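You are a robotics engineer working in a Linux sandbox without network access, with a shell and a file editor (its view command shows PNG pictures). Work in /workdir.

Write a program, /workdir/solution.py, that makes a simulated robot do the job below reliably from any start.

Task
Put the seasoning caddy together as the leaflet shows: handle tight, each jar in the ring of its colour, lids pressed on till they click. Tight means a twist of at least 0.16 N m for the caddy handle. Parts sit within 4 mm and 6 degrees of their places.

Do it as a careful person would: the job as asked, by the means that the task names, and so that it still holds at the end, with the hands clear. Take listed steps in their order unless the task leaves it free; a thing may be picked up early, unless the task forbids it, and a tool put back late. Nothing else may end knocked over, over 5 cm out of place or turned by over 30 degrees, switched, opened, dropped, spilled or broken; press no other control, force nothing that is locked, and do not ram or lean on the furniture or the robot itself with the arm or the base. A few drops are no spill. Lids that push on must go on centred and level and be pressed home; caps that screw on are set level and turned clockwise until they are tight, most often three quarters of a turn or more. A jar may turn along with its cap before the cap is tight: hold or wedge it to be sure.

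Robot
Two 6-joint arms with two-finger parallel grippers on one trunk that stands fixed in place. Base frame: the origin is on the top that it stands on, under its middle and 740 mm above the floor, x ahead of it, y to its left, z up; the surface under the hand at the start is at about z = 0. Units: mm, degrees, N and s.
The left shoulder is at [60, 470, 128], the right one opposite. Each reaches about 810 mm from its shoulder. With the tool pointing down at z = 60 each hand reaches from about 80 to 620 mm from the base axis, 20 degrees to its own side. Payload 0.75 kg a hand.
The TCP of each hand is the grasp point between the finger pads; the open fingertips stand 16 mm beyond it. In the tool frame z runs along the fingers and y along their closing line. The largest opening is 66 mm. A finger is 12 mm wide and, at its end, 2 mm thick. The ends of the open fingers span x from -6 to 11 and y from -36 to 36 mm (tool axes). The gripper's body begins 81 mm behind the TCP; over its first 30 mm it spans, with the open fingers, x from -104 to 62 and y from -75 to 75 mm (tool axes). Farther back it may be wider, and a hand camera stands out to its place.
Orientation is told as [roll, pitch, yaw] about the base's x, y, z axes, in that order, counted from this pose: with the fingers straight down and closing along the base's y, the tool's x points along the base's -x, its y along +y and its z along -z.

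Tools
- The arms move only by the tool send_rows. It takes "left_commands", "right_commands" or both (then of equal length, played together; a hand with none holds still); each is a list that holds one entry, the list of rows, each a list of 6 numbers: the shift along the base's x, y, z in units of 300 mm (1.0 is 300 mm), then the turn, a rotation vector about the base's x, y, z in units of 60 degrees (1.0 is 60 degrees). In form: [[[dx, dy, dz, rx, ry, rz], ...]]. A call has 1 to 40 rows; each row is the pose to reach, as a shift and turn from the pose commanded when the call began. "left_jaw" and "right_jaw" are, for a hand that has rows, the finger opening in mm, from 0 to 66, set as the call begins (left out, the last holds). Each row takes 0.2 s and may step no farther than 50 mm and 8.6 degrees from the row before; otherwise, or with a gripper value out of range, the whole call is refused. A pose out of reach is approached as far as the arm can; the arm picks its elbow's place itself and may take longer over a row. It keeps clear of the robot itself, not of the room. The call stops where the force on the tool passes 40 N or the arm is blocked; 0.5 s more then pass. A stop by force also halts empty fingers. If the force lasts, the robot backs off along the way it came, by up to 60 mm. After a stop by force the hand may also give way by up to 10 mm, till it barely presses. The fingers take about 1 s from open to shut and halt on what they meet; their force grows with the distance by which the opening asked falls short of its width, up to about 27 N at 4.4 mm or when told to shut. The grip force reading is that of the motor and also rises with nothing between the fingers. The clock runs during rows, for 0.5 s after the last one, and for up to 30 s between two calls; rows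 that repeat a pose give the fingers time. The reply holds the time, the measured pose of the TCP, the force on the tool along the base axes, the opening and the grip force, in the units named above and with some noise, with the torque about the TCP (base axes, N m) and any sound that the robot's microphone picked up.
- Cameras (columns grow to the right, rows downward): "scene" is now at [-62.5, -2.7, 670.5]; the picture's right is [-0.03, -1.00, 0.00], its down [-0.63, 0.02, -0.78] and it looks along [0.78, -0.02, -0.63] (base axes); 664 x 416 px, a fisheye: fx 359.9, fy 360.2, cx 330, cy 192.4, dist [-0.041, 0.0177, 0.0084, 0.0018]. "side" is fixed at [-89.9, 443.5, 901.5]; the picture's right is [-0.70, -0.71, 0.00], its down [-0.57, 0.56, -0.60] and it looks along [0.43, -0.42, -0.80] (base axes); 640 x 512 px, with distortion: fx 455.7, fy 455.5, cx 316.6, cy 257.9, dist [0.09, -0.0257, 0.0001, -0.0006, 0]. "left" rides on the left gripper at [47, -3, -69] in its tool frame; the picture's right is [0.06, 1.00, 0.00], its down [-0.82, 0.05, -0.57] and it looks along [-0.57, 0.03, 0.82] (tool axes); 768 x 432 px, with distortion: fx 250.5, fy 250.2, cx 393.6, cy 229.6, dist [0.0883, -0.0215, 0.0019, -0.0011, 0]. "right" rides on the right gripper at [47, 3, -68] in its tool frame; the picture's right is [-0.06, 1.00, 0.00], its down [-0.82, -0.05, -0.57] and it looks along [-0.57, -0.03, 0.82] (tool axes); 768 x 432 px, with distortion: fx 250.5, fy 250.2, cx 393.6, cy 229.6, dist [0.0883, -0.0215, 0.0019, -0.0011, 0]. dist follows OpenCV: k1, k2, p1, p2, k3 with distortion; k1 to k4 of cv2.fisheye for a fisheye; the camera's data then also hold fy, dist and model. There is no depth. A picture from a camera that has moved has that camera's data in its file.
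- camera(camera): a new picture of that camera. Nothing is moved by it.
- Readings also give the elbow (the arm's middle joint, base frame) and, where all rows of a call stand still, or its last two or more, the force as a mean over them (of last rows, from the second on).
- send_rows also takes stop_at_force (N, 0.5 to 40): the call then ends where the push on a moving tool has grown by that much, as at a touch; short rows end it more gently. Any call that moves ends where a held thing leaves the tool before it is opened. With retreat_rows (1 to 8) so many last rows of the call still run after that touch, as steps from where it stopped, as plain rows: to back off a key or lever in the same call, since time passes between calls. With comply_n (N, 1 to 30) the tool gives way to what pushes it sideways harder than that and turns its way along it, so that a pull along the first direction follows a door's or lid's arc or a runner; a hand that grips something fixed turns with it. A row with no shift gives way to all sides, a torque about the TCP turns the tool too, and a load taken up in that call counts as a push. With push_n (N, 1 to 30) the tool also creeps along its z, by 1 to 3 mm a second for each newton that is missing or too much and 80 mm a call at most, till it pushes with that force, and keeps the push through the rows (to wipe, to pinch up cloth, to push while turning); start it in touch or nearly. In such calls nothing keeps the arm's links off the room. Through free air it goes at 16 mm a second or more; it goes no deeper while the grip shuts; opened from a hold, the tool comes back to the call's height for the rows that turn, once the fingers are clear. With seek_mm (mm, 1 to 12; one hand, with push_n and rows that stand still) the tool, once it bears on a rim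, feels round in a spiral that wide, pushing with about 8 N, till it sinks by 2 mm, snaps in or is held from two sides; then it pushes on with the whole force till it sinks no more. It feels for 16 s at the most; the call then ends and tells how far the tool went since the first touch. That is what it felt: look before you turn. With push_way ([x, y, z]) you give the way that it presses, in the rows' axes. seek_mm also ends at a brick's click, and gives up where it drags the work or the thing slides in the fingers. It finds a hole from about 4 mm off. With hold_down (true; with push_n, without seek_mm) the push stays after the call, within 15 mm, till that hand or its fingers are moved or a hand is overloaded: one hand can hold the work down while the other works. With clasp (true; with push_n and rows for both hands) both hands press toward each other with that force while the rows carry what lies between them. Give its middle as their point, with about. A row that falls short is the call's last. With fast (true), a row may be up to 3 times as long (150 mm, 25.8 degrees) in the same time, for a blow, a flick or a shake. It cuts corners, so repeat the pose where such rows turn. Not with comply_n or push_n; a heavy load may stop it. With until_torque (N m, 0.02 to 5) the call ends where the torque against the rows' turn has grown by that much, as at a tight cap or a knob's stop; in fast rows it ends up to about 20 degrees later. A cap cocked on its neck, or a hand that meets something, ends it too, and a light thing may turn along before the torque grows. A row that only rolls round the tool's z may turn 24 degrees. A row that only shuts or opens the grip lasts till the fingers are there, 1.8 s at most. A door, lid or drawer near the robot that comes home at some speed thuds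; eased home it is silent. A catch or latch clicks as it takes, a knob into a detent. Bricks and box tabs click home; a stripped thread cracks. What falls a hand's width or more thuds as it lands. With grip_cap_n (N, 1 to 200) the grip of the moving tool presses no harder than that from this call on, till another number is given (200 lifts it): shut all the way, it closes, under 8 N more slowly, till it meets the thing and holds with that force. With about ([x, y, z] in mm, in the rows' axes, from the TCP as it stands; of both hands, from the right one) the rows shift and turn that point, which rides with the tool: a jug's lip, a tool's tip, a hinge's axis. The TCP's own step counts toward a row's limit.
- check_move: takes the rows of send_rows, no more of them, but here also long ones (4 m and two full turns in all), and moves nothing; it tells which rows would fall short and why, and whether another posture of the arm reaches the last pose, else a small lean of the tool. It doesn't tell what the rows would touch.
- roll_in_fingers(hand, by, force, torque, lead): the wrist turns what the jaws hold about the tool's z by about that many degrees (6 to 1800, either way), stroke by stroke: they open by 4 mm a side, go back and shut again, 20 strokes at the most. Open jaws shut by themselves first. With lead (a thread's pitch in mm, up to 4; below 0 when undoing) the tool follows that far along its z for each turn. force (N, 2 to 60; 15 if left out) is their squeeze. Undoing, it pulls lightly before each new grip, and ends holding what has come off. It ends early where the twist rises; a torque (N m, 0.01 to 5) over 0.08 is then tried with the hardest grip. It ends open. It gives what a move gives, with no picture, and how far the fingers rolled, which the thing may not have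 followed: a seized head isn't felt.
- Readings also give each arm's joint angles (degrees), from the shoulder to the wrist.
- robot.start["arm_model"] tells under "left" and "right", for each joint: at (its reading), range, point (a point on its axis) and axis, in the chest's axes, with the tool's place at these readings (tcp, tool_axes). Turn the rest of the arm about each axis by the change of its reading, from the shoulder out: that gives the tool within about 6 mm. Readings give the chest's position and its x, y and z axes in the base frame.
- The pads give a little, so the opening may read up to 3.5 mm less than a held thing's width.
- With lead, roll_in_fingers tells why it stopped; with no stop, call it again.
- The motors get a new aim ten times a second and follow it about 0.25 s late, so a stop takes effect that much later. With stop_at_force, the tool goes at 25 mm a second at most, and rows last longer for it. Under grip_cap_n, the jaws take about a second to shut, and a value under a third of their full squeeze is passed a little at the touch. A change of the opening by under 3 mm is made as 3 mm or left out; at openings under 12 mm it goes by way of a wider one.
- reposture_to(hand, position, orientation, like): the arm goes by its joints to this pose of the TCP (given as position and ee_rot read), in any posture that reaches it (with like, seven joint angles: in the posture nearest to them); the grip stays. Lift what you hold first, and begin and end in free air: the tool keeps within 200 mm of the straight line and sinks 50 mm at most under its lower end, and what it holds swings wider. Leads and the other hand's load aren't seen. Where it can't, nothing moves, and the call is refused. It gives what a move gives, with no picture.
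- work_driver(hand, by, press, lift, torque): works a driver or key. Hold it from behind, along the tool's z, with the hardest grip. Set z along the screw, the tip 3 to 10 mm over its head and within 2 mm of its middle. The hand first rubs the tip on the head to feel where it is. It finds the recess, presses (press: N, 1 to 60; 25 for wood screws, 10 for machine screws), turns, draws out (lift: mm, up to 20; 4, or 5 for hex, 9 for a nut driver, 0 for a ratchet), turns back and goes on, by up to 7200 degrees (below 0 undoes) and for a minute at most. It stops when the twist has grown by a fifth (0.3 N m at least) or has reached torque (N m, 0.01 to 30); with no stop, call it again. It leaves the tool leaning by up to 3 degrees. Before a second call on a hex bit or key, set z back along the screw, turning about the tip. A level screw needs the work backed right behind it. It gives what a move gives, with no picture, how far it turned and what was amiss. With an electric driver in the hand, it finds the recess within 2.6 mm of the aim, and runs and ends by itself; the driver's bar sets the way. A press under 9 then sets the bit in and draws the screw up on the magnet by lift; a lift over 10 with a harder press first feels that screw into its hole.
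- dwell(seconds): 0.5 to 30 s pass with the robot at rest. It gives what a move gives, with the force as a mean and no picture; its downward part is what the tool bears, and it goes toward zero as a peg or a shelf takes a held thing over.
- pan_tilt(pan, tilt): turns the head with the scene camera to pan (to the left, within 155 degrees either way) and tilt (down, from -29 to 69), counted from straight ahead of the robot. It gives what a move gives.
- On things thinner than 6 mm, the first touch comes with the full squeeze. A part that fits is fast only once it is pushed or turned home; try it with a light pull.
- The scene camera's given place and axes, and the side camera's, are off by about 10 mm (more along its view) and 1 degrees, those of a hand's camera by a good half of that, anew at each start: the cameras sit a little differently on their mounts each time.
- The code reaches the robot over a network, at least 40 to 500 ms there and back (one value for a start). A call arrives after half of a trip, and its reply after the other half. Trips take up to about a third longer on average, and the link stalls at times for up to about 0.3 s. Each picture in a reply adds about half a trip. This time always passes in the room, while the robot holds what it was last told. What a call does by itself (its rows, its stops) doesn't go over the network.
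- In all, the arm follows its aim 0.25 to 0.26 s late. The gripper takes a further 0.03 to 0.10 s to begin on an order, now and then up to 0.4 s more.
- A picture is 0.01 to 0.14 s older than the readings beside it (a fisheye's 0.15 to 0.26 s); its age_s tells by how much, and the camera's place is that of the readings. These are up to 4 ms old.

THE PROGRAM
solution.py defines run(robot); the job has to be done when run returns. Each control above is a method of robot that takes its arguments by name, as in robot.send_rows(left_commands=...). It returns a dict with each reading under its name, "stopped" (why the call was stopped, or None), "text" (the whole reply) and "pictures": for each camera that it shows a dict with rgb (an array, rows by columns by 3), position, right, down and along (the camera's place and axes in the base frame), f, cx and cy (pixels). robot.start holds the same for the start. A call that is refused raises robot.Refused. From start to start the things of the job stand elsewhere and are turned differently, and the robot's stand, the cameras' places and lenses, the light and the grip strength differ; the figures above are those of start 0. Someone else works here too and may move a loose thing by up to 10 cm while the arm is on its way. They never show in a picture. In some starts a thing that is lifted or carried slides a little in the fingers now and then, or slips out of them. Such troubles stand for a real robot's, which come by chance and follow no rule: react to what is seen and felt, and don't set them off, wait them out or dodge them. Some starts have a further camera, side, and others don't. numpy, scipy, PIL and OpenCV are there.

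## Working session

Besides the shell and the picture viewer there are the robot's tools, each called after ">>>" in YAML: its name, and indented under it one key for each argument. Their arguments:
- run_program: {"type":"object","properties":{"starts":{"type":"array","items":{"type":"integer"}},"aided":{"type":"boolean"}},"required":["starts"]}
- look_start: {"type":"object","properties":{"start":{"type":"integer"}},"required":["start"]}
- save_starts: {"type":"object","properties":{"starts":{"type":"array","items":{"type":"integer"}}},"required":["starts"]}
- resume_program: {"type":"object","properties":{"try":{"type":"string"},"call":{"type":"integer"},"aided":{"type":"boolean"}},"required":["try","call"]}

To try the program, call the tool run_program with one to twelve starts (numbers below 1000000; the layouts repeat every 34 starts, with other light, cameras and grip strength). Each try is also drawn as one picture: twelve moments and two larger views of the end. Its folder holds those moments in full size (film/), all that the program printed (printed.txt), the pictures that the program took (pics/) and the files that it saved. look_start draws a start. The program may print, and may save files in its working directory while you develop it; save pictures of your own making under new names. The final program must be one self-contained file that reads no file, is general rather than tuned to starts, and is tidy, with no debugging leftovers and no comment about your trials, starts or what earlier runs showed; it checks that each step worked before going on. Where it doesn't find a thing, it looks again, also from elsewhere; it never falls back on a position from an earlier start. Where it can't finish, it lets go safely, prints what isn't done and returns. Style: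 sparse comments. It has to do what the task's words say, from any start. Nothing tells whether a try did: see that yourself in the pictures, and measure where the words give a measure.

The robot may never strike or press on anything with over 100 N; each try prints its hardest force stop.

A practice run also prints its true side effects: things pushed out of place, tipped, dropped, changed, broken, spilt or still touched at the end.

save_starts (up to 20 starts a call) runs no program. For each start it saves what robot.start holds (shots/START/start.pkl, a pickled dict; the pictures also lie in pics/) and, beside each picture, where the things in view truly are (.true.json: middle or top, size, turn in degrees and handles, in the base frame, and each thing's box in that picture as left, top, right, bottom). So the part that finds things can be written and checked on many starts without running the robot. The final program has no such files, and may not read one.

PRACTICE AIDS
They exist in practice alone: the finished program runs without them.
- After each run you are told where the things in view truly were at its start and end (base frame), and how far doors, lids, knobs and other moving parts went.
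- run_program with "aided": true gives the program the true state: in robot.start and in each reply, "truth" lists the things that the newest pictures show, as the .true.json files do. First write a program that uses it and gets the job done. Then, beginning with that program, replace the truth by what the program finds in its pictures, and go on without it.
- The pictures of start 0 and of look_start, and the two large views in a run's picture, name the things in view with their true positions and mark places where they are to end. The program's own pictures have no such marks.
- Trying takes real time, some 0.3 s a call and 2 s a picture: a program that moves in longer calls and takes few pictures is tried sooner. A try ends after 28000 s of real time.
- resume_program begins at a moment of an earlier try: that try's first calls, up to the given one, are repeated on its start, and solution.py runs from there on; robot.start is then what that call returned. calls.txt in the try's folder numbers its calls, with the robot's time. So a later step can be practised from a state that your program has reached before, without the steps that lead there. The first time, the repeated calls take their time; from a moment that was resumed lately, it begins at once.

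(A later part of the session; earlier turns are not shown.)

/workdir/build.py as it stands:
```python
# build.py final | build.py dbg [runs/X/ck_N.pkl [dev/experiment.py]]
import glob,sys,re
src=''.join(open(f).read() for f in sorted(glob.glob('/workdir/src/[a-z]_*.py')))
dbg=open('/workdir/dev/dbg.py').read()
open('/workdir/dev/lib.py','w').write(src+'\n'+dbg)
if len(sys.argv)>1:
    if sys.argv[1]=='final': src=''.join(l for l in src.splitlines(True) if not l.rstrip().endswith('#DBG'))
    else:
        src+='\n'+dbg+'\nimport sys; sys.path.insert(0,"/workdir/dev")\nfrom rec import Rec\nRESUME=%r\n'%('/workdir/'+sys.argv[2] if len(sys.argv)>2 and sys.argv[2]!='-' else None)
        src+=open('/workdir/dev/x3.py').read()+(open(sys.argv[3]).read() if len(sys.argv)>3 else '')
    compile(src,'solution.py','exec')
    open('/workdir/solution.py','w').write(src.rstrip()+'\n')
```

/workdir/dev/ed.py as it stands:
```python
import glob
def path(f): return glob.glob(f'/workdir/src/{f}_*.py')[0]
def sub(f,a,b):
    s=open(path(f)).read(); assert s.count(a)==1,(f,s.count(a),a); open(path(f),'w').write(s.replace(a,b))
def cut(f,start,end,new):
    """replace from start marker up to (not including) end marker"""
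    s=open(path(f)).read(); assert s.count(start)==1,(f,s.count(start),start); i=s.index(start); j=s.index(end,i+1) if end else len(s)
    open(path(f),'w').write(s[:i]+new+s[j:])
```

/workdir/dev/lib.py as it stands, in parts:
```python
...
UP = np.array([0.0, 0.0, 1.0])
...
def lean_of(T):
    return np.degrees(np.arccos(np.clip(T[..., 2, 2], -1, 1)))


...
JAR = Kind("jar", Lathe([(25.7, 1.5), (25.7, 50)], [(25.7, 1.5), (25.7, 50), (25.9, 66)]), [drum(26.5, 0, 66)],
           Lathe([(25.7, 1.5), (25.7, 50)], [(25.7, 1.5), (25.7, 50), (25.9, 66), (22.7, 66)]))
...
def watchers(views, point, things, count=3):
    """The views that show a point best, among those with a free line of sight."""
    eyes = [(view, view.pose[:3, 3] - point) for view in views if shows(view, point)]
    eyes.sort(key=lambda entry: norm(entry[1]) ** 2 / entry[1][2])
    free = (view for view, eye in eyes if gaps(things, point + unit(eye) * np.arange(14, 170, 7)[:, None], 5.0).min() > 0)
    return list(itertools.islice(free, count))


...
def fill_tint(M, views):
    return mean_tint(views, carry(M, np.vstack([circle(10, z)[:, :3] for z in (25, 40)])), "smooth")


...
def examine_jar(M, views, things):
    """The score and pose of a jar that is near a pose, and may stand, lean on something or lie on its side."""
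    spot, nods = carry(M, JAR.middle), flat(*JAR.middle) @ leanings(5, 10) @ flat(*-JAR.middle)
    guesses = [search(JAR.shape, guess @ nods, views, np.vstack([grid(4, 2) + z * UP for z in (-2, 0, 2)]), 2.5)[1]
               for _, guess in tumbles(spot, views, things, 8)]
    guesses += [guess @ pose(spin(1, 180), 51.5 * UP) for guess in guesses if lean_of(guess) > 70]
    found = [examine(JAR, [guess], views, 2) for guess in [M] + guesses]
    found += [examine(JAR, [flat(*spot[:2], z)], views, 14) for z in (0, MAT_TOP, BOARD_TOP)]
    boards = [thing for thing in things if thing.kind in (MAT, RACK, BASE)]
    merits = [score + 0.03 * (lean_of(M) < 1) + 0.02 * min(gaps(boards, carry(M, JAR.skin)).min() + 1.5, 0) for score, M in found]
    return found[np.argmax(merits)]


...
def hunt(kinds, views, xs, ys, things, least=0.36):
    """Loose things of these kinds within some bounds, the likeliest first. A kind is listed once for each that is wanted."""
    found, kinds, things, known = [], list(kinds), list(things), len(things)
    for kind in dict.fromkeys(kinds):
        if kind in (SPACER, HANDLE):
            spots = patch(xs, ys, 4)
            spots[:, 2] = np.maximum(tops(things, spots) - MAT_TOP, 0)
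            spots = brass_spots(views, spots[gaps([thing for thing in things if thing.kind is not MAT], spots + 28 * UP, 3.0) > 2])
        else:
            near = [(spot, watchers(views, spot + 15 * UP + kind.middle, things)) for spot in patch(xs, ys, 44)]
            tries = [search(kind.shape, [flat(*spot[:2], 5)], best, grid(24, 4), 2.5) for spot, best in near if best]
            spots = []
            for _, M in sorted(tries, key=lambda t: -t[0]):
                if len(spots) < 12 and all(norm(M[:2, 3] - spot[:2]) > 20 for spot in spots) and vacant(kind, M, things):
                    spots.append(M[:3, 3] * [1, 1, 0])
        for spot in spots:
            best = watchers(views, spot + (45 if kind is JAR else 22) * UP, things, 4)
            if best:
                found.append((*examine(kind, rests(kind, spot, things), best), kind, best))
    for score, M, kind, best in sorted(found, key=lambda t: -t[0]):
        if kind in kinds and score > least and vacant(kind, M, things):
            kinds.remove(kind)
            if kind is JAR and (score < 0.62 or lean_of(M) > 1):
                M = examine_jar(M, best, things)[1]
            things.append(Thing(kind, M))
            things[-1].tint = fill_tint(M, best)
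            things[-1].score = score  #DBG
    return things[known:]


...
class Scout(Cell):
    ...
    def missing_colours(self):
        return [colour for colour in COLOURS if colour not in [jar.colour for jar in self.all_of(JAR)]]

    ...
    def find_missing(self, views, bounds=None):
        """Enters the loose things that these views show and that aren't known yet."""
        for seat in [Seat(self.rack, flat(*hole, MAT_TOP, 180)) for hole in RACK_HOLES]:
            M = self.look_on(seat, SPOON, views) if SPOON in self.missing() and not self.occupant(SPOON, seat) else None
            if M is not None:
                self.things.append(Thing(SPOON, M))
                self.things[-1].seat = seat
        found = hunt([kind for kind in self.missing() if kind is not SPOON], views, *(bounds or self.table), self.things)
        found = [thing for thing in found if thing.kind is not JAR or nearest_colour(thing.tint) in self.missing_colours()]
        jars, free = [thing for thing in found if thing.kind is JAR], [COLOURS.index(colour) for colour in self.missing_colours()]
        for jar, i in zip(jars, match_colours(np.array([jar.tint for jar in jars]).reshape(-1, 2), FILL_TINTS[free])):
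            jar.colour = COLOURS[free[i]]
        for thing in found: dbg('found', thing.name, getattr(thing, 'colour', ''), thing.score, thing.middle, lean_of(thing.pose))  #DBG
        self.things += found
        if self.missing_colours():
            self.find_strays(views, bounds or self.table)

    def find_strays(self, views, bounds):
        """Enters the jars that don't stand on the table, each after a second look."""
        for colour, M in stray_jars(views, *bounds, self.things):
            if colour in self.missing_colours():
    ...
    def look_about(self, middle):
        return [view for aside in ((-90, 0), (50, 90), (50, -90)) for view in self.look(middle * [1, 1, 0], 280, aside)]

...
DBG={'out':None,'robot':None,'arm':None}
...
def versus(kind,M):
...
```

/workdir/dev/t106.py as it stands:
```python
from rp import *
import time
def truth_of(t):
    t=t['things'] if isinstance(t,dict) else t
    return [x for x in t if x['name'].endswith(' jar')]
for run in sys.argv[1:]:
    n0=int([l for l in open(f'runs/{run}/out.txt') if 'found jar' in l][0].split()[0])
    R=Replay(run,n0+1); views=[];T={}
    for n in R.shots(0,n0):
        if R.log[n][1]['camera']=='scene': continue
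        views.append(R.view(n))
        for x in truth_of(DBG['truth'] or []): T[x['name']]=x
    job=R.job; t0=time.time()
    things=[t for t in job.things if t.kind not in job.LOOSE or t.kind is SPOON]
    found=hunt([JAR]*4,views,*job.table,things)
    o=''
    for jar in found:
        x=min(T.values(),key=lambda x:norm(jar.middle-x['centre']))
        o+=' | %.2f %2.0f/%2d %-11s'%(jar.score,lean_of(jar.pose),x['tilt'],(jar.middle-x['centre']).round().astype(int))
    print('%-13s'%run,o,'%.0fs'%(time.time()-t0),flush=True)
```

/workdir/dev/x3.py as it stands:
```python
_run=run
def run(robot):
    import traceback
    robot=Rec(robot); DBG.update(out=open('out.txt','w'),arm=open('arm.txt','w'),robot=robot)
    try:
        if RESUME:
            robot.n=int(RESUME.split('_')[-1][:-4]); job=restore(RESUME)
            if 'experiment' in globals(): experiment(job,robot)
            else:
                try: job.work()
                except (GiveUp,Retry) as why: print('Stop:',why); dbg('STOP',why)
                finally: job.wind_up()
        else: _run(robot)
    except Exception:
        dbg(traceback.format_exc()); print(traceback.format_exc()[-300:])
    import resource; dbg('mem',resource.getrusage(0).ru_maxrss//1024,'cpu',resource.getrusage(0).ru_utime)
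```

```bash
cd /workdir && cat > dev/e36.py <<'EOF'
from ed import *
sub('h','''    return found[np.argmax(merits)]
''','''    dbg('   jar?', *['%.2f/%.2f/%.0f' % (merits[i], found[i][0], lean_of(found[i][1])) for i in np.argsort(merits)[::-1][:7]], 'level %.2f' % max(f[0] * (lean_of(f[1]) < 1) for f in found), versus(JAR, found[np.argmax(merits)][1]))  #DBG
    return found[np.argmax(merits)]
''')
EOF
cd dev && python3 e36.py && cd .. && python3 build.py && sed -i 's/^    found=hunt(\[JAR\]\*4,views,\*job.table,things)/    DBG["out"]=sys.stdout; DBG["truth"]=list(T.values()); found=hunt([JAR]*4,views,*job.table,things); DBG["out"]=None/' dev/t106.py && ls runs | tail -40 | tr '\n' ' '; (python3 dev/t106.py 036_start102 036_start103 036_start104 036_start105 036_start106 036_start116 036_start129 036_start132 > /tmp/a.txt & for r in runs/032_* runs/033_*; do python3 dev/t106.py $(basename $r) 2>&1 | tail -4 | grep -v '^ *\(File\|c=max\|~\|s.at\)'; done > /tmp/b.txt; wait; cat /tmp/a.txt /tmp/b.txt | cut -c1-190)
```

```text
029_start10 029_start13 029_start14 029_start15 029_start16 029_start6 029_start7 029_start9 030_start15 031_start44 032_start51 032_start52 032_start53 032_start55 032_start56 032_start57 032_start58 032_start59 033_start48 033_start60 033_start61 033_start62 033_start63 033_start64 033_start66 033_start67 034_start61 035_start61 036_start102 036_start103 036_start104 036_start105 036_start106 036_start116 036_start129 036_start132 037_start102 038_start106 039_start102 040_start102     jar? 0.62/0.59/0 0.62/0.59/0 0.62/0.59/0 0.62/0.59/0 0.61/0.59/0 0.61/0.59/0 0.61/0.59/0 level 0.59 T[-2.0 0.4 -1.7] tilt 0/0
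036_start102   | 0.85  0/ 0 [-3  1  0]  | 0.74  0/ 0 [-4  1  0]  | 0.69  0/ 0 [-3  1  0]  | 0.59  0/ 0 [-2  0 -2]  5s
    jar? 0.61/0.58/0 0.60/0.58/0 0.60/0.58/0 0.59/0.58/0 0.59/0.58/0 0.58/0.57/0 0.58/0.55/0 level 0.58 T[-2.0 -2.0 -1.3] tilt 0/0
036_start103   | 0.75  0/ 0 [-1 -2  0]  | 0.69  0/ 0 [-1 -2  0]  | 0.64  0/ 0 [ 1 -1  0]  | 0.58  0/ 0 [-2 -2 -1]  6s
    jar? 0.55/0.52/0 0.53/0.50/0 0.53/0.52/0 0.52/0.51/0 0.52/0.52/0 0.51/0.48/0 0.51/0.52/0 level 0.53 T[-0.7 -2.6 -0.9] tilt 0/0
036_start104   | 0.74  0/ 0 [-2 -3 -1]  | 0.68  0/ 0 [-2 -3 -1]  | 0.66  0/ 0 [-2 -4 -1]  | 0.52  0/ 0 [-1 -3 -1]  6s
    jar? 0.55/0.52/0 0.55/0.52/0 0.55/0.52/0 0.55/0.52/0 0.55/0.52/0 0.54/0.53/0 0.51/0.50/0 level 0.53 T[-0.8 -3.3 -0.9] tilt 0/0
036_start105   | 0.76  0/ 0 [ 0 -3  0]  | 0.72  0/ 0 [ 0 -3  0]  | 0.69  0/ 0 [-1 -3  0]  | 0.52  0/ 0 [-1 -3 -1]  6s
    jar? 0.71/0.71/17 0.71/0.71/16 0.71/0.71/16 0.71/0.71/16 0.71/0.71/16 0.71/0.71/16 0.70/0.70/16 level 0.48 T[-5.4 -2.6 0.8] tilt 17/16
    jar? 0.54/0.54/18 0.54/0.54/19 0.54/0.54/18 0.50/0.56/25 0.49/0.50/42 0.49/0.56/25 0.47/0.56/23 level 0.42 T[-7.1 -3.4 -1.2] tilt 18/19
036_start106   | 0.82  0/ 0 [-6 -3 -1]  | 0.64  0/ 0 [-7 -2 -1]  | 0.60 17/16 [-5 -3  1]  | 0.54 18/19 [-7 -3 -1]  7s
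    jar? 0.53/0.50/0 0.53/0.50/0 0.53/0.50/0 0.53/0.50/0 0.49/0.46/0 0.47/0.47/10 0.47/0.44/0 level 0.50 T[-5.8 -1.4 1.1] tilt 0/0
036_start116   | 0.74  0/ 0 [-4  0  0]  | 0.70  0/ 0 [-5 -1  0]  | 0.70  0/ 0 [-5  0  1]  | 0.50  0/ 0 [-6 -1  1]  5s
    jar? 0.54/0.51/0 0.53/0.50/0 0.52/0.49/0 0.51/0.48/0 0.44/0.41/0 0.43/0.46/0 0.42/0.46/0 level 0.51 T[3.3 0 -1.3] tilt 0/0
036_start129   | 0.82  0/ 0 [3 0 0]     | 0.70  0/ 0 [ 2  0 -1]  | 0.66  0/ 0 [3 0 0]     | 0.48  0/ 0 [ 3  0 -1]  6s
    jar? 0.58/0.55/0 0.58/0.55/0 0.58/0.55/0 0.58/0.55/0 0.58/0.55/0 0.58/0.55/0 0.58/0.55/0 level 0.55 T[2.8 2.4 -0.4] tilt 0/0
    jar? 0.52/0.52/26 0.51/0.48/0 0.51/0.48/0 0.49/0.49/21 0.49/0.49/20 0.49/0.49/21 0.48/0.45/0 level 0.48 T[6.6 -5.2 8.5] tilt 26/0
036_start132   | 0.80  0/ 0 [3 2 0]     | 0.70  0/ 0 [3 4 0]     | 0.55  0/ 0 [3 2 0]     | 0.48 26/ 0 [ 7 -5  9]  6s
ValueError: max() iterable argument is empty
    jar? 0.56/0.53/0 0.56/0.53/0 0.56/0.53/0 0.54/0.51/0 0.54/0.51/0 0.53/0.50/0 0.51/0.48/0 level 0.53 T[-0.5 -0.6 -0.5] tilt 0/0
032_start52    | 0.79  0/ 0 [ 0 -1  0]  | 0.74  0/ 0 [-1 -1  0]  | 0.66  0/ 0 [-1 -1  0]  | 0.51  0/ 0 [ 0 -1  0]  6s
    jar? 0.61/0.58/0 0.61/0.58/0 0.61/0.58/0 0.61/0.58/0 0.61/0.58/0 0.61/0.58/0 0.61/0.58/0 level 0.58 T[-0.7 -2.2 -0.1] tilt 0/0
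032_start53    | 0.83  0/ 0 [ 1 -3  0]  | 0.76  0/ 0 [ 0 -2  0]  | 0.71  0/ 0 [ 0 -3  0]  | 0.57  0/ 0 [-1 -2  0]  6s
    jar? 0.67/0.64/0 0.67/0.64/0 0.67/0.64/0 0.56/0.62/85 0.56/0.62/85 0.55/0.62/85 0.51/0.48/0 level 0.64 T[2.8 0.5 -0.5] tilt 0/0
032_start55    | 0.78  0/ 0 [3 1 0]     | 0.73  0/ 0 [3 0 0]     | 0.69  0/ 0 [3 1 0]     | 0.57  0/ 0 [3 0 0]     6s
    jar? 0.65/0.65/20 0.65/0.65/20 0.65/0.65/20 0.65/0.65/20 0.65/0.65/20 0.63/0.63/15 0.59/0.62/12 level 0.55 T[-1.0 -4.2 -0.1] tilt 20/21
032_start56    | 0.82  0/ 0 [-2 -4  0]  | 0.69  0/ 0 [-3 -4  0]  | 0.64  0/ 0 [-3 -4 -1]  | 0.58 20/21 [-1 -4  0]  6s
032_start57    | 0.79  0/ 0 [-3  0 -1]  | 0.64  0/ 0 [-2  1 -2]  | 0.63  0/ 0 [-2  0 -2]  | 0.62  0/ 0 [-2  1  0]  4s
ValueError: max() iterable argument is empty
    jar? 0.68/0.68/9 0.68/0.68/13 0.68/0.68/13 0.67/0.67/9 0.67/0.67/9 0.67/0.67/9 0.67/0.67/11 level 0.54 T[4.6 1.0 -0.4] tilt 9/13
    jar? 0.47/0.48/14 0.47/0.48/14 0.47/0.47/15 0.46/0.46/14 0.46/0.46/15 0.45/0.45/27 0.45/0.45/19 level 0.41 T[7.2 -10.7 -1.2] tilt 14/14
032_start59    | 0.80  0/ 0 [5 2 1]     | 0.68  9/13 [5 1 0]     | 0.65  0/ 0 [6 3 0]     | 0.46 14/14 [  7 -11  -1] 6s
    jar? 0.59/0.56/0 0.59/0.56/0 0.59/0.56/0 0.54/0.51/0 0.53/0.50/0 0.53/0.50/0 0.52/0.49/0 level 0.56 T[-5.5 -1.0 0.1] tilt 0/0
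033_start48    | 0.77  0/ 0 [-5  0  1]  | 0.71  0/ 0 [-5 -1  0]  | 0.66  0/ 0 [-5  0  0]  | 0.56  0/ 0 [-6 -1  0]  5s
    jar? 0.61/0.58/0 0.61/0.58/0 0.61/0.58/0 0.61/0.59/0 0.61/0.58/0 0.61/0.58/0 0.56/0.57/0 level 0.59 T[-0.3 -1.7 -1.4] tilt 0/0
033_start60    | 0.73  0/ 0 [-1 -1  0]  | 0.70  0/ 0 [-2  0  0]  | 0.70  0/ 0 [-2  0  0]  | 0.60  0/ 0 [ 0 -2 -1]  6s
    jar? 0.57/0.54/0 0.57/0.54/0 0.57/0.54/0 0.57/0.54/0 0.47/0.45/0 0.45/0.50/17 0.44/0.50/15 level 0.54 T[2.4 -0.3 -0.8] tilt 0/0
    jar? 0.51/0.48/0 0.51/0.48/0 0.51/0.48/0 0.51/0.48/0 0.51/0.48/0 0.51/0.48/0 0.51/0.48/0 level 0.48 T[3.8 -0.9 0.9] tilt 0/0
033_start61    | 0.76  0/ 0 [2 0 0]     | 0.71  0/ 0 [2 0 0]     | 0.54  0/ 0 [ 2  0 -1]  | 0.48  0/ 0 [ 4 -1  1]  7s
    jar? 0.55/0.52/0 0.55/0.52/0 0.55/0.52/0 0.53/0.50/0 0.48/0.45/0 0.48/0.45/0 0.48/0.45/0 level 0.52 T[-1.1 2.6 0.7] tilt 0/0
033_start62    | 0.79  0/ 0 [-1  2  0]  | 0.75  0/ 0 [-1  2  0]  | 0.67  0/ 0 [-1  1  0]  | 0.52  0/ 0 [-1  3  1]  6s
    jar? 0.62/0.62/14 0.62/0.62/13 0.61/0.61/15 0.61/0.61/14 0.61/0.61/13 0.61/0.61/14 0.61/0.61/14 level 0.48 T[1.6 -3.5 -0.1] tilt 14/15
033_start63    | 0.77  0/ 0 [ 2 -2  0]  | 0.74  0/ 0 [ 2 -3  0]  | 0.66  0/ 0 [ 1 -2  0]  | 0.61 14/15 [ 2 -3  0]  6s
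    jar? 0.60/0.57/0 0.60/0.57/0 0.59/0.56/0 0.59/0.56/0 0.59/0.56/0 0.59/0.56/0 0.59/0.56/0 level 0.57 T[2.9 3.2 -0.3] tilt 0/0
033_start64    | 0.81  0/ 0 [3 2 0]     | 0.65  0/ 0 [3 3 0]     | 0.62  0/ 0 [3 4 0]     | 0.56  0/ 0 [3 3 0]     5s
    jar? 0.69/0.66/0 0.69/0.66/0 0.65/0.70/30 0.65/0.71/7 0.64/0.71/7 0.64/0.64/0 0.63/0.64/0 level 0.66 T[3.8 0.3 0] tilt 0/0
    jar? 0.58/0.55/0 0.57/0.54/0 0.57/0.54/0 0.57/0.54/0 0.56/0.53/0 0.55/0.52/0 0.54/0.53/0 level 0.55 T[4.3 0.7 -0.6] tilt 0/0
033_start66    | 0.81  0/ 0 [4 1 0]     | 0.70  0/ 0 [4 1 0]     | 0.69  0/ 0 [4 0 0]     | 0.54  0/ 0 [ 4  1 -1]  8s
ValueError: max() iterable argument is empty
```

```bash
cd /workdir && cat > dev/e37.py <<'EOF'
from ed import *
sub('h','''            if kind is JAR and (score < 0.62 or lean_of(M) > 1):
                M = examine_jar(M, best, things)[1]
''','')
sub('h','''            things[-1].tint = fill_tint(M, best)
            things[-1].score = score  #DBG
''','''            things[-1].tint, things[-1].score = fill_tint(M, best), score
''')
sub('h','score + 0.03 * (lean_of(M) < 1)','score + 0.04 * (lean_of(M) < 1)')
sub('i','''        self.things += found
        if self.missing_colours():''','''        self.things += found
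        for jar in jars:
            if jar.score < 0.62 or lean_of(jar.pose) > 1:
                others = [thing for thing in self.things if thing is not jar]
                best = watchers(views + self.look_about(jar.middle), jar.middle + 12 * UP, others, 7)
                jar.pose = examine_jar(jar.pose, best, others)[1] if best else jar.pose
        if self.missing_colours():''')
EOF
cd dev && python3 e37.py && cd .. && cat src/e_rig.py | sed -n 1,40p; grep -n "class Thing" -A 40 src/*.py | head -60; cat build.py
```

```text
# ---------------------------------------------------------------- things, and the calibration on them

class Thing:
    def __init__(self, kind, pose):
        self.kind, self.pose, self.name = kind, pose, kind.name
        self.done, self.seat, self.colour, self.tint, self.mark = False, None, None, None, None

    @property
    def middle(self):
        return carry(self.pose, self.kind.middle)


class Seat:
    """A place for a thing on another, or on the table. The thing enters it from some height on, if it is within the play."""

    def __init__(self, on, local, entry=0.0, play=1.5, colour=None):
        self.on, self.local, self.entry, self.play = on, local, entry, play
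        self.colour, self.thing = colour, None

    @property
    def pose(self):
        return self.on.pose @ self.local if self.on else self.local

    def holds(self, thing):
        """Whether a thing sits here as it should."""
        kind, M = thing.kind, inverse(self.pose) @ thing.pose
        off = carry(M, kind.middle) - kind.middle
        lean = abs(wrap(lean_of(M), 180 if kind is SPACER else 360))
        turned = abs(yaw_of(M)) > {PLATE: 10, SPOON: 3.5}.get(kind, 180)
        return norm(off[:2]) < 4.5 and abs(off[2]) < 6 and lean < 8 and not turned and self.colour in (None, thing.colour)


class Rig:
    """Calibrates the arms on sightings of level things that stand still."""

    FLOOR = np.diag([0.15, 0.15, 0.15, 0.05, 0.05, 0.05]) ** 2

    def __init__(self, arms):
        self.arms, self.marks, self.heights, self.sightings = arms, [], [], {}

src/e_rig.py:3:class Thing:
src/e_rig.py-4-    def __init__(self, kind, pose):
src/e_rig.py-5-        self.kind, self.pose, self.name = kind, pose, kind.name
src/e_rig.py-6-        self.done, self.seat, self.colour, self.tint, self.mark = False, None, None, None, None
src/e_rig.py-7-
src/e_rig.py-8-    @property
src/e_rig.py-9-    def middle(self):
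src/e_rig.py-10-        return carry(self.pose, self.kind.middle)
src/e_rig.py-11-
src/e_rig.py-12-
src/e_rig.py-13-class Seat:
src/e_rig.py-14-    """A place for a thing on another, or on the table. The thing enters it from some height on, if it is within the play."""
src/e_rig.py-15-
src/e_rig.py-16-    def __init__(self, on, local, entry=0.0, play=1.5, colour=None):
src/e_rig.py-17-        self.on, self.local, self.entry, self.play = on, local, entry, play
src/e_rig.py-18-        self.colour, self.thing = colour, None
src/e_rig.py-19-
src/e_rig.py-20-    @property
src/e_rig.py-21-    def pose(self):
src/e_rig.py-22-        return self.on.pose @ self.local if self.on else self.local
src/e_rig.py-23-
src/e_rig.py-24-    def holds(self, thing):
src/e_rig.py-25-        """Whether a thing sits here as it should."""
src/e_rig.py-26-        kind, M = thing.kind, inverse(self.pose) @ thing.pose
src/e_rig.py-27-        off = carry(M, kind.middle) - kind.middle
src/e_rig.py-28-        lean = abs(wrap(lean_of(M), 180 if kind is SPACER else 360))
src/e_rig.py-29-        turned = abs(yaw_of(M)) > {PLATE: 10, SPOON: 3.5}.get(kind, 180)
src/e_rig.py-30-        return norm(off[:2]) < 4.5 and abs(off[2]) < 6 and lean < 8 and not turned and self.colour in (None, thing.colour)
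src/e_rig.py-31-
src/e_rig.py-32-
src/e_rig.py-33-class Rig:
src/e_rig.py-34-    """Calibrates the arms on sightings of level things that stand still."""
src/e_rig.py-35-
src/e_rig.py-36-    FLOOR = np.diag([0.15, 0.15, 0.15, 0.05, 0.05, 0.05]) ** 2
src/e_rig.py-37-
src/e_rig.py-38-    def __init__(self, arms):
src/e_rig.py-39-        self.arms, self.marks, self.heights, self.sightings = arms, [], [], {}
src/e_rig.py-40-
src/e_rig.py-41-    def mark(self, M):
src/e_rig.py-42-        self.marks.append(np.r_[M[:3, 3], yaw_of(M)])
src/e_rig.py-43-        self.heights.append(M[2, 3])
# build.py final | build.py dbg [runs/X/ck_N.pkl [dev/experiment.py]]
import glob,sys,re
src=''.join(open(f).read() for f in sorted(glob.glob('/workdir/src/[a-z]_*.py')))
dbg=open('/workdir/dev/dbg.py').read()
open('/workdir/dev/lib.py','w').write(src+'\n'+dbg)
if len(sys.argv)>1:
    if sys.argv[1]=='final': src=''.join(l for l in src.splitlines(True) if not l.rstrip().endswith('#DBG'))
    else:
        src+='\n'+dbg+'\nimport sys; sys.path.insert(0,"/workdir/dev")\nfrom rec import Rec\nRESUME=%r\n'%('/workdir/'+sys.argv[2] if len(sys.argv)>2 and sys.argv[2]!='-' else None)
        src+=open('/workdir/dev/x3.py').read()+(open(sys.argv[3]).read() if len(sys.argv)>3 else '')
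    compile(src,'solution.py','exec')
    open('/workdir/solution.py','w').write(src.rstrip()+'\n')
```

```bash
cd /workdir && grep -n "look_about(jar.middle)" src/i_scout.py && grep -n "score" src/e_rig.py; grep -n "things\[-1\]" src/h_find.py; grep -n "0.04 \*" src/h_find.py
```

```text
201:                best = watchers(views + self.look_about(jar.middle), jar.middle + 12 * UP, others, 7)
200:            things[-1].tint, things[-1].score = fill_tint(M, best), score
127:    merits = [score + 0.04 * (lean_of(M) < 1) + 0.02 * min(gaps(boards, carry(M, JAR.skin)).min() + 1.5, 0) for score, M in found]
```

```bash
cd /workdir && cat > dev/e38.py <<'EOF'
from ed import *
sub('e','''        self.done, self.seat, self.colour, self.tint, self.mark = False, None, None, None, None
''','''        self.done, self.seat, self.colour, self.tint, self.mark, self.score = False, None, None, None, None, 0.0
''')
EOF
cd dev && python3 e38.py && cd ..
cp -r src src_bak_041 && python3 build.py dbg && python3 -m pyflakes solution.py 2>&1 | head; python3 -c "
for l in (0,4,5,8,11,12,20,31,30): print(l,[n for n in range(136,206) if n%34==l])"
```

```text
python3.13: No module named pyflakes
0 [136, 170, 204]
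4 [140, 174]
5 [141, 175]
8 [144, 178]
11 [147, 181]
12 [148, 182]
20 [156, 190]
31 [167, 201]
30 [166, 200]
```

>>> run_program:
  starts: [136,140,141,144,147,148,156,167]
  aided: true

```text
start 136: the program ran to its end; ended at 1470 s after 744 calls; force stops 0; side effects: none; picture: runs/041_start136/film.png
truly, at the start (base frame, mm): caddy base middle [329.0, -19.0, 31.0], turned -103.0 degrees; brass spacer middle [136.0, 352.0, 13.0], turned -115.0 degrees; brass spacer middle [497.0, 207.0, 8.0], turned -92.0 degrees; brass spacer middle [501.0, 423.0, 8.0], turned -59.0 degrees; brass spacer middle [451.0, 368.0, 23.0], turned 4.0 degrees; jar holder plate middle [352.0, 246.0, 23.0], turned -93.0 degrees; chilli flake jar middle [340.0, -192.0, 43.0], turned -90.0 degrees; seasoning spoon middle [420.0, -210.0, 65.0], turned -90.0 degrees; sugar jar middle [327.0, -273.0, 43.0], turned 36.0 degrees; seasoning spoon middle [420.0, -280.0, 65.0], turned -90.0 degrees; peanut jar middle [340.0, -356.0, 43.0], turned -90.0 degrees; seasoning spoon middle [420.0, -350.0, 65.0], turned -90.0 degrees; green chilli jar middle [504.0, -393.0, 33.0], turned 79.0 degrees; seasoning spoon middle [420.0, -420.0, 65.0], turned -90.0 degrees; caddy handle middle [554.0, 398.0, 12.0], turned 71.0 degrees; jar lid middle [149.0, -112.0, 13.0], turned 25.0 degrees
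truly, at the end (base frame, mm): caddy base middle [325.0, -18.0, 31.0], turned -106.0 degrees; brass spacer middle [423.0, 37.0, 31.0], turned 172.0 degrees; brass spacer middle [269.0, 80.0, 31.0], turned -60.0 degrees; brass spacer middle [228.0, -74.0, 31.0], turned -172.0 degrees; brass spacer middle [381.0, -117.0, 31.0], turned -84.0 degrees; jar holder plate middle [326.0, -18.0, 37.0], turned -105.0 degrees; chilli flake jar middle [295.0, 34.0, 51.0], turned -75.0 degrees; seasoning spoon middle [346.0, 53.0, 73.0], turned 164.0 degrees; sugar jar middle [275.0, -47.0, 51.0], turned -24.0 degrees; seasoning spoon middle [254.0, 3.0, 73.0], turned -103.0 degrees; peanut jar middle [379.0, 10.0, 51.0], turned -44.0 degrees; seasoning spoon middle [306.0, -89.0, 73.0], turned -16.0 degrees; green chilli jar middle [355.0, -68.0, 51.0], turned 88.0 degrees; seasoning spoon middle [397.0, -37.0, 73.0], turned 75.0 degrees; caddy handle middle [325.0, -18.0, 97.0], turned 162.0 degrees; jar lid middle [379.0, 10.0, 91.0], turned 70.0 degrees

start 140: the program ran to its end; ended at 1250 s after 737 calls; force stops 0; side effects: none; picture: runs/041_start140/film.png
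truly, at the start (base frame, mm): caddy base middle [293.0, 32.0, 31.0], turned -92.0 degrees; brass spacer middle [175.0, 429.0, 8.0], turned 88.0 degrees; brass spacer middle [202.0, 335.0, 23.0], turned -91.0 degrees; brass spacer middle [310.0, 481.0, 8.0], turned 177.0 degrees; brass spacer middle [492.0, 370.0, 13.0], turned -97.0 degrees; jar holder plate middle [317.0, 279.0, 23.0], turned -93.0 degrees; chilli flake jar middle [449.0, -73.0, 38.0], turned 70.0 degrees; seasoning spoon middle [423.0, -152.0, 65.0], turned -82.0 degrees; sugar jar middle [360.0, -220.0, 43.0], turned -32.0 degrees; seasoning spoon middle [434.0, -221.0, 65.0], turned -82.0 degrees; peanut jar middle [366.0, -308.0, 43.0], turned -82.0 degrees; seasoning spoon middle [444.0, -290.0, 65.0], turned -82.0 degrees; green chilli jar middle [432.0, -435.0, 39.0], turned -107.0 degrees; seasoning spoon middle [454.0, -360.0, 65.0], turned -82.0 degrees; caddy handle middle [462.0, 491.0, 12.0], turned 110.0 degrees; jar lid middle [344.0, -132.0, 23.0], turned 79.0 degrees
truly, at the end (base frame, mm): caddy base middle [293.0, 32.0, 31.0], turned -93.0 degrees; brass spacer middle [209.0, -45.0, 31.0], turned 79.0 degrees; brass spacer middle [369.0, -51.0, 31.0], turned -151.0 degrees; jar holder plate middle [292.0, 31.0, 37.0], turned -93.0 degrees; chilli flake jar middle [252.0, 76.0, 51.0], turned 109.0 degrees; seasoning spoon middle [288.0, -42.0, 73.0], turned -3.0 degrees; sugar jar middle [247.0, -9.0, 51.0], turned 10.0 degrees; seasoning spoon middle [296.0, 106.0, 73.0], turned 178.0 degrees; peanut jar middle [337.0, 70.0, 51.0], turned 98.0 degrees; seasoning spoon middle [365.0, 29.0, 73.0], turned 88.0 degrees; green chilli jar middle [331.0, -14.0, 51.0], turned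 -57.0 degrees; seasoning spoon middle [217.0, 34.0, 73.0], turned -93.0 degrees; caddy handle middle [293.0, 32.0, 97.0], turned 75.0 degrees; jar lid middle [331.0, -14.0, 91.0], turned 77.0 degrees; jar lid middle [337.0, 70.0, 91.0], turned -79.0 degrees; jar lid middle [247.0, -9.0, 91.0], turned 33.0 degrees

start 141: the program ran to its end; ended at 1180 s after 733 calls; force stops 0; side effects: none; picture: runs/041_start141/film.png
truly, at the start (base frame, mm): caddy base middle [300.0, -130.0, 31.0], turned -90.0 degrees; brass spacer middle [167.0, 232.0, 13.0], turned -54.0 degrees; brass spacer middle [440.0, 229.0, 23.0], turned -114.0 degrees; brass spacer middle [515.0, 274.0, 13.0], turned -156.0 degrees; brass spacer middle [331.0, 305.0, 13.0], turned 80.0 degrees; jar holder plate middle [325.0, 110.0, 23.0], turned -90.0 degrees; chilli flake jar middle [446.0, -231.0, 38.0], turned -152.0 degrees; seasoning spoon middle [420.0, -310.0, 65.0], turned -90.0 degrees; sugar jar middle [288.0, -382.0, 43.0], turned 77.0 degrees; seasoning spoon middle [420.0, -380.0, 65.0], turned -90.0 degrees; peanut jar middle [340.0, -456.0, 43.0], turned -90.0 degrees; seasoning spoon middle [420.0, -450.0, 65.0], turned -90.0 degrees; green chilli jar middle [268.0, -603.0, 33.0], turned 141.0 degrees; seasoning spoon middle [420.0, -520.0, 65.0], turned -90.0 degrees; caddy handle middle [492.0, 149.0, 12.0], turned 141.0 degrees; jar lid middle [251.0, -463.0, 23.0], turned 5.0 degrees
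truly, at the end (base frame, mm): caddy base middle [300.0, -130.0, 31.0], turned -90.0 degrees; brass spacer middle [380.0, -210.0, 31.0], turned -144.0 degrees; brass spacer middle [219.0, -210.0, 31.0], turned 154.0 degrees; brass spacer middle [220.0, -50.0, 31.0], turned 156.0 degrees; brass spacer middle [379.0, -50.0, 31.0], turned -146.0 degrees; jar holder plate middle [299.0, -129.0, 37.0], turned -90.0 degrees; chilli flake jar middle [257.0, -87.0, 51.0], turned -90.0 degrees; seasoning spoon middle [373.0, -130.0, 73.0], turned 90.0 degrees; sugar jar middle [259.0, -169.0, 51.0], turned 76.0 degrees; seasoning spoon middle [224.0, -129.0, 73.0], turned -91.0 degrees; peanut jar middle [341.0, -86.0, 51.0], turned -75.0 degrees; seasoning spoon middle [300.0, -54.0, 73.0], turned 180.0 degrees; green chilli jar middle [341.0, -170.0, 51.0], turned -100.0 degrees; seasoning spoon middle [298.0, -203.0, 73.0], turned 1.0 degrees; caddy handle middle [300.0, -130.0, 97.0], turned 114.0 degrees; jar lid middle [257.0, -87.0, 91.0], turned 65.0 degrees

start 144: the program ran to its end; ended at 1378 s after 781 calls; force stops 0; side effects: none; picture: runs/041_start144/film.png
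truly, at the start (base frame, mm): caddy base middle [287.0, 76.0, 31.0], turned -94.0 degrees; brass spacer middle [190.0, 428.0, 23.0], turned 170.0 degrees; brass spacer middle [493.0, 376.0, 13.0], turned 133.0 degrees; brass spacer middle [463.0, 260.0, 13.0], turned 10.0 degrees; brass spacer middle [200.0, 529.0, 8.0], turned 176.0 degrees; jar holder plate middle [301.0, 320.0, 23.0], turned -94.0 degrees; chilli flake jar middle [477.0, -233.0, 33.0], turned -94.0 degrees; seasoning spoon middle [420.0, -110.0, 65.0], turned -90.0 degrees; sugar jar middle [340.0, -174.0, 43.0], turned -90.0 degrees; seasoning spoon middle [420.0, -180.0, 65.0], turned -90.0 degrees; peanut jar middle [340.0, -256.0, 43.0], turned -90.0 degrees; seasoning spoon middle [420.0, -250.0, 65.0], turned -90.0 degrees; green chilli jar middle [296.0, -419.0, 33.0], turned -41.0 degrees; seasoning spoon middle [420.0, -320.0, 65.0], turned -90.0 degrees; caddy handle middle [378.0, 501.0, 19.0], turned 156.0 degrees; jar lid middle [451.0, 14.0, 13.0], turned -160.0 degrees
truly, at the end (base frame, mm): caddy base middle [286.0, 76.0, 31.0], turned -95.0 degrees; brass spacer middle [213.0, 163.0, 31.0], turned 123.0 degrees; brass spacer middle [359.0, -10.0, 31.0], turned 127.0 degrees; brass spacer middle [372.0, 149.0, 31.0], turned -12.0 degrees; brass spacer middle [200.0, 3.0, 31.0], turned 127.0 degrees; jar holder plate middle [286.0, 75.0, 37.0], turned -95.0 degrees; chilli flake jar middle [248.0, 121.0, 51.0], turned 125.0 degrees; seasoning spoon middle [280.0, 2.0, 73.0], turned -6.0 degrees; sugar jar middle [240.0, 36.0, 51.0], turned -21.0 degrees; seasoning spoon middle [293.0, 148.0, 73.0], turned 175.0 degrees; peanut jar middle [331.0, 113.0, 51.0], turned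 -143.0 degrees; seasoning spoon middle [212.0, 82.0, 73.0], turned -103.0 degrees; green chilli jar middle [325.0, 29.0, 51.0], turned 118.0 degrees; seasoning spoon middle [361.0, 69.0, 73.0], turned 85.0 degrees; caddy handle middle [286.0, 76.0, 97.0], turned 78.0 degrees; jar lid middle [331.0, 113.0, 91.0], turned -120.0 degrees

start 147: the program ran to its end; ended at 1175 s after 781 calls; force stops 0; side effects: none; picture: runs/041_start147/film.png
truly, at the start (base frame, mm): caddy base middle [270.0, -37.0, 31.0], turned -89.0 degrees; brass spacer middle [138.0, 354.0, 13.0], turned 1.0 degrees; brass spacer middle [233.0, 254.0, 23.0], turned 166.0 degrees; brass spacer middle [213.0, 198.0, 23.0], turned 63.0 degrees; brass spacer middle [496.0, 375.0, 13.0], turned 45.0 degrees; jar holder plate middle [368.0, 226.0, 23.0], turned 172.0 degrees; chilli flake jar middle [457.0, -101.0, 33.0], turned 57.0 degrees; seasoning spoon middle [420.0, -210.0, 65.0], turned -90.0 degrees; sugar jar middle [340.0, -274.0, 43.0], turned -90.0 degrees; seasoning spoon middle [420.0, -280.0, 65.0], turned -90.0 degrees; peanut jar middle [340.0, -356.0, 43.0], turned -90.0 degrees; seasoning spoon middle [420.0, -350.0, 65.0], turned -90.0 degrees; green chilli jar middle [503.0, -406.0, 33.0], turned 138.0 degrees; seasoning spoon middle [420.0, -420.0, 65.0], turned -90.0 degrees; caddy handle middle [517.0, 216.0, 12.0], turned -30.0 degrees; jar lid middle [499.0, -325.0, 13.0], turned 82.0 degrees
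truly, at the end (base frame, mm): caddy base middle [271.0, -38.0, 31.0], turned -91.0 degrees; brass spacer middle [193.0, 44.0, 31.0], turned -15.0 degrees; brass spacer middle [353.0, 40.0, 31.0], turned 167.0 degrees; brass spacer middle [189.0, -117.0, 31.0], turned 48.0 degrees; brass spacer middle [350.0, -120.0, 31.0], turned -26.0 degrees; jar holder plate middle [270.0, -39.0, 37.0], turned -91.0 degrees; chilli flake jar middle [228.0, 4.0, 51.0], turned 57.0 degrees; seasoning spoon middle [343.0, -41.0, 73.0], turned 87.0 degrees; sugar jar middle [226.0, -80.0, 51.0], turned -62.0 degrees; seasoning spoon middle [273.0, 35.0, 73.0], turned 177.0 degrees; peanut jar middle [313.0, 3.0, 51.0], turned -17.0 degrees; seasoning spoon middle [268.0, -114.0, 73.0], turned -2.0 degrees; green chilli jar middle [311.0, -82.0, 51.0], turned -177.0 degrees; seasoning spoon middle [196.0, -38.0, 73.0], turned -91.0 degrees; caddy handle middle [271.0, -38.0, 97.0], turned 106.0 degrees; jar lid middle [313.0, 3.0, 91.0], turned 126.0 degrees

start 148: the program ran to its end; ended at 1035 s after 674 calls; force stops 0; side effects: none; picture: runs/041_start148/film.png
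truly, at the start (base frame, mm): caddy base middle [298.0, -43.0, 31.0], turned -89.0 degrees; brass spacer middle [183.0, 380.0, 13.0], turned -114.0 degrees; brass spacer middle [151.0, 189.0, 13.0], turned -55.0 degrees; brass spacer middle [499.0, 281.0, 13.0], turned 16.0 degrees; brass spacer middle [201.0, 186.0, 13.0], turned 144.0 degrees; jar holder plate middle [337.0, 202.0, 23.0], turned -89.0 degrees; chilli flake jar middle [518.0, -318.0, 33.0], turned 146.0 degrees; seasoning spoon middle [420.0, -210.0, 65.0], turned -90.0 degrees; sugar jar middle [340.0, -274.0, 43.0], turned -90.0 degrees; seasoning spoon middle [420.0, -280.0, 65.0], turned -90.0 degrees; peanut jar middle [367.0, -354.0, 43.0], turned 114.0 degrees; seasoning spoon middle [420.0, -350.0, 65.0], turned -90.0 degrees; green chilli jar middle [329.0, -527.0, 33.0], turned -128.0 degrees; seasoning spoon middle [420.0, -420.0, 65.0], turned -90.0 degrees; caddy handle middle [499.0, 390.0, 12.0], turned -12.0 degrees; jar lid middle [241.0, -378.0, 23.0], turned 13.0 degrees
truly, at the end (base frame, mm): caddy base middle [297.0, -43.0, 31.0], turned -90.0 degrees; brass spacer middle [217.0, 37.0, 31.0], turned -146.0 degrees; brass spacer middle [377.0, -123.0, 31.0], turned -130.0 degrees; brass spacer middle [217.0, -123.0, 31.0], turned 2.0 degrees; brass spacer middle [377.0, 38.0, 31.0], turned 157.0 degrees; jar holder plate middle [298.0, -44.0, 37.0], turned -90.0 degrees; chilli flake jar middle [256.0, -3.0, 51.0], turned 164.0 degrees; seasoning spoon middle [372.0, -44.0, 73.0], turned 88.0 degrees; sugar jar middle [256.0, -87.0, 51.0], turned -149.0 degrees; seasoning spoon middle [299.0, -117.0, 73.0], turned -1.0 degrees; peanut jar middle [340.0, -2.0, 51.0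], turned 160.0 degrees; seasoning spoon middle [223.0, -44.0, 73.0], turned -90.0 degrees; green chilli jar middle [339.0, -85.0, 51.0], turned -68.0 degrees; seasoning spoon middle [298.0, 31.0, 73.0], turned -180.0 degrees; caddy handle middle [297.0, -43.0, 97.0], turned 52.0 degrees; jar lid middle [256.0, -3.0, 91.0], turned 57.0 degrees

start 156: the program ran to its end; ended at 1381 s after 714 calls; force stops 0; side effects: none; picture: runs/041_start156/film.png
truly, at the start (base frame, mm): caddy base middle [287.0, -27.0, 31.0], turned -85.0 degrees; brass spacer middle [180.0, 311.0, 8.0], turned -90.0 degrees; brass spacer middle [478.0, 226.0, 13.0], turned 24.0 degrees; brass spacer middle [185.0, 119.0, 8.0], turned -75.0 degrees; brass spacer middle [498.0, 343.0, 13.0], turned 55.0 degrees; jar holder plate middle [325.0, 210.0, 23.0], turned -90.0 degrees; chilli flake jar middle [459.0, -215.0, 38.0], turned -180.0 degrees; seasoning spoon middle [408.0, -216.0, 65.0], turned -90.0 degrees; sugar jar middle [296.0, -278.0, 43.0], turned 110.0 degrees; seasoning spoon middle [408.0, -286.0, 65.0], turned -90.0 degrees; peanut jar middle [329.0, -363.0, 43.0], turned -90.0 degrees; seasoning spoon middle [409.0, -356.0, 65.0], turned -90.0 degrees; green chilli jar middle [516.0, -442.0, 33.0], turned 144.0 degrees; seasoning spoon middle [409.0, -426.0, 65.0], turned -90.0 degrees; caddy handle middle [95.0, 211.0, 12.0], turned -179.0 degrees; jar lid middle [211.0, -234.0, 23.0], turned 33.0 degrees
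truly, at the end (base frame, mm): caddy base middle [287.0, -27.0, 31.0], turned -85.0 degrees; brass spacer middle [201.0, 46.0, 31.0], turned 169.0 degrees; brass spacer middle [214.0, -114.0, 31.0], turned -17.0 degrees; brass spacer middle [361.0, 60.0, 31.0], turned -93.0 degrees; brass spacer middle [374.0, -100.0, 31.0], turned 46.0 degrees; jar holder plate middle [288.0, -26.0, 37.0], turned -85.0 degrees; chilli flake jar middle [243.0, 13.0, 51.0], turned -92.0 degrees; seasoning spoon middle [294.0, -101.0, 73.0], turned 4.0 degrees; sugar jar middle [249.0, -71.0, 51.0], turned 162.0 degrees; seasoning spoon middle [361.0, -20.0, 73.0], turned 95.0 degrees; peanut jar middle [325.0, 19.0, 51.0], turned -56.0 degrees; seasoning spoon middle [281.0, 48.0, 73.0], turned -174.0 degrees; green chilli jar middle [333.0, -65.0, 51.0], turned 164.0 degrees; seasoning spoon middle [215.0, -32.0, 73.0], turned -86.0 degrees; caddy handle middle [287.0, -27.0, 97.0], turned 12.0 degrees; jar lid middle [249.0, -71.0, 91.0], turned 38.0 degrees

start 167: the program ran to its end; ended at 1179 s after 690 calls; force stops 0; side effects: none; picture: runs/041_start167/film.png
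truly, at the start (base frame, mm): caddy base middle [310.0, -221.0, 31.0], turned 178.0 degrees; brass spacer middle [198.0, 182.0, 23.0], turned 168.0 degrees; brass spacer middle [183.0, -157.0, 13.0], turned -7.0 degrees; brass spacer middle [286.0, 206.0, 8.0], turned -3.0 degrees; brass spacer middle [386.0, 223.0, 13.0], turned -53.0 degrees; jar holder plate middle [309.0, 6.0, 23.0], turned -91.0 degrees; chilli flake jar middle [485.0, -576.0, 33.0], turned -173.0 degrees; seasoning spoon middle [420.0, -410.0, 65.0], turned -90.0 degrees; sugar jar middle [340.0, -474.0, 43.0], turned -90.0 degrees; seasoning spoon middle [420.0, -480.0, 65.0], turned -90.0 degrees; peanut jar middle [307.0, -558.0, 43.0], turned -74.0 degrees; seasoning spoon middle [420.0, -550.0, 65.0], turned -90.0 degrees; green chilli jar middle [151.0, -663.0, 33.0], turned 1.0 degrees; seasoning spoon middle [420.0, -620.0, 65.0], turned -90.0 degrees; caddy handle middle [447.0, 140.0, 17.0], turned 32.0 degrees; jar lid middle [142.0, -347.0, 13.0], turned -31.0 degrees
truly, at the end (base frame, mm): caddy base middle [310.0, -219.0, 31.0], turned 178.0 degrees; brass spacer middle [228.0, -296.0, 31.0], turned 151.0 degrees; brass spacer middle [387.0, -303.0, 31.0], turned -46.0 degrees; brass spacer middle [233.0, -138.0, 31.0], turned 164.0 degrees; brass spacer middle [392.0, -143.0, 31.0], turned -117.0 degrees; jar holder plate middle [310.0, -219.0, 37.0], turned -92.0 degrees; chilli flake jar middle [270.0, -176.0, 51.0], turned -41.0 degrees; seasoning spoon middle [236.0, -216.0, 73.0], turned -94.0 degrees; sugar jar middle [267.0, -259.0, 51.0], turned -72.0 degrees; seasoning spoon middle [313.0, -146.0, 73.0], turned 178.0 degrees; peanut jar middle [354.0, -180.0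, 51.0], turned -85.0 degrees; seasoning spoon middle [307.0, -293.0, 73.0], turned -3.0 degrees; green chilli jar middle [352.0, -261.0, 51.0], turned 106.0 degrees; seasoning spoon middle [385.0, -222.0, 73.0], turned 88.0 degrees; caddy handle middle [310.0, -219.0, 97.0], turned 105.0 degrees; jar lid middle [352.0, -261.0, 91.0], turned -78.0 degrees
```

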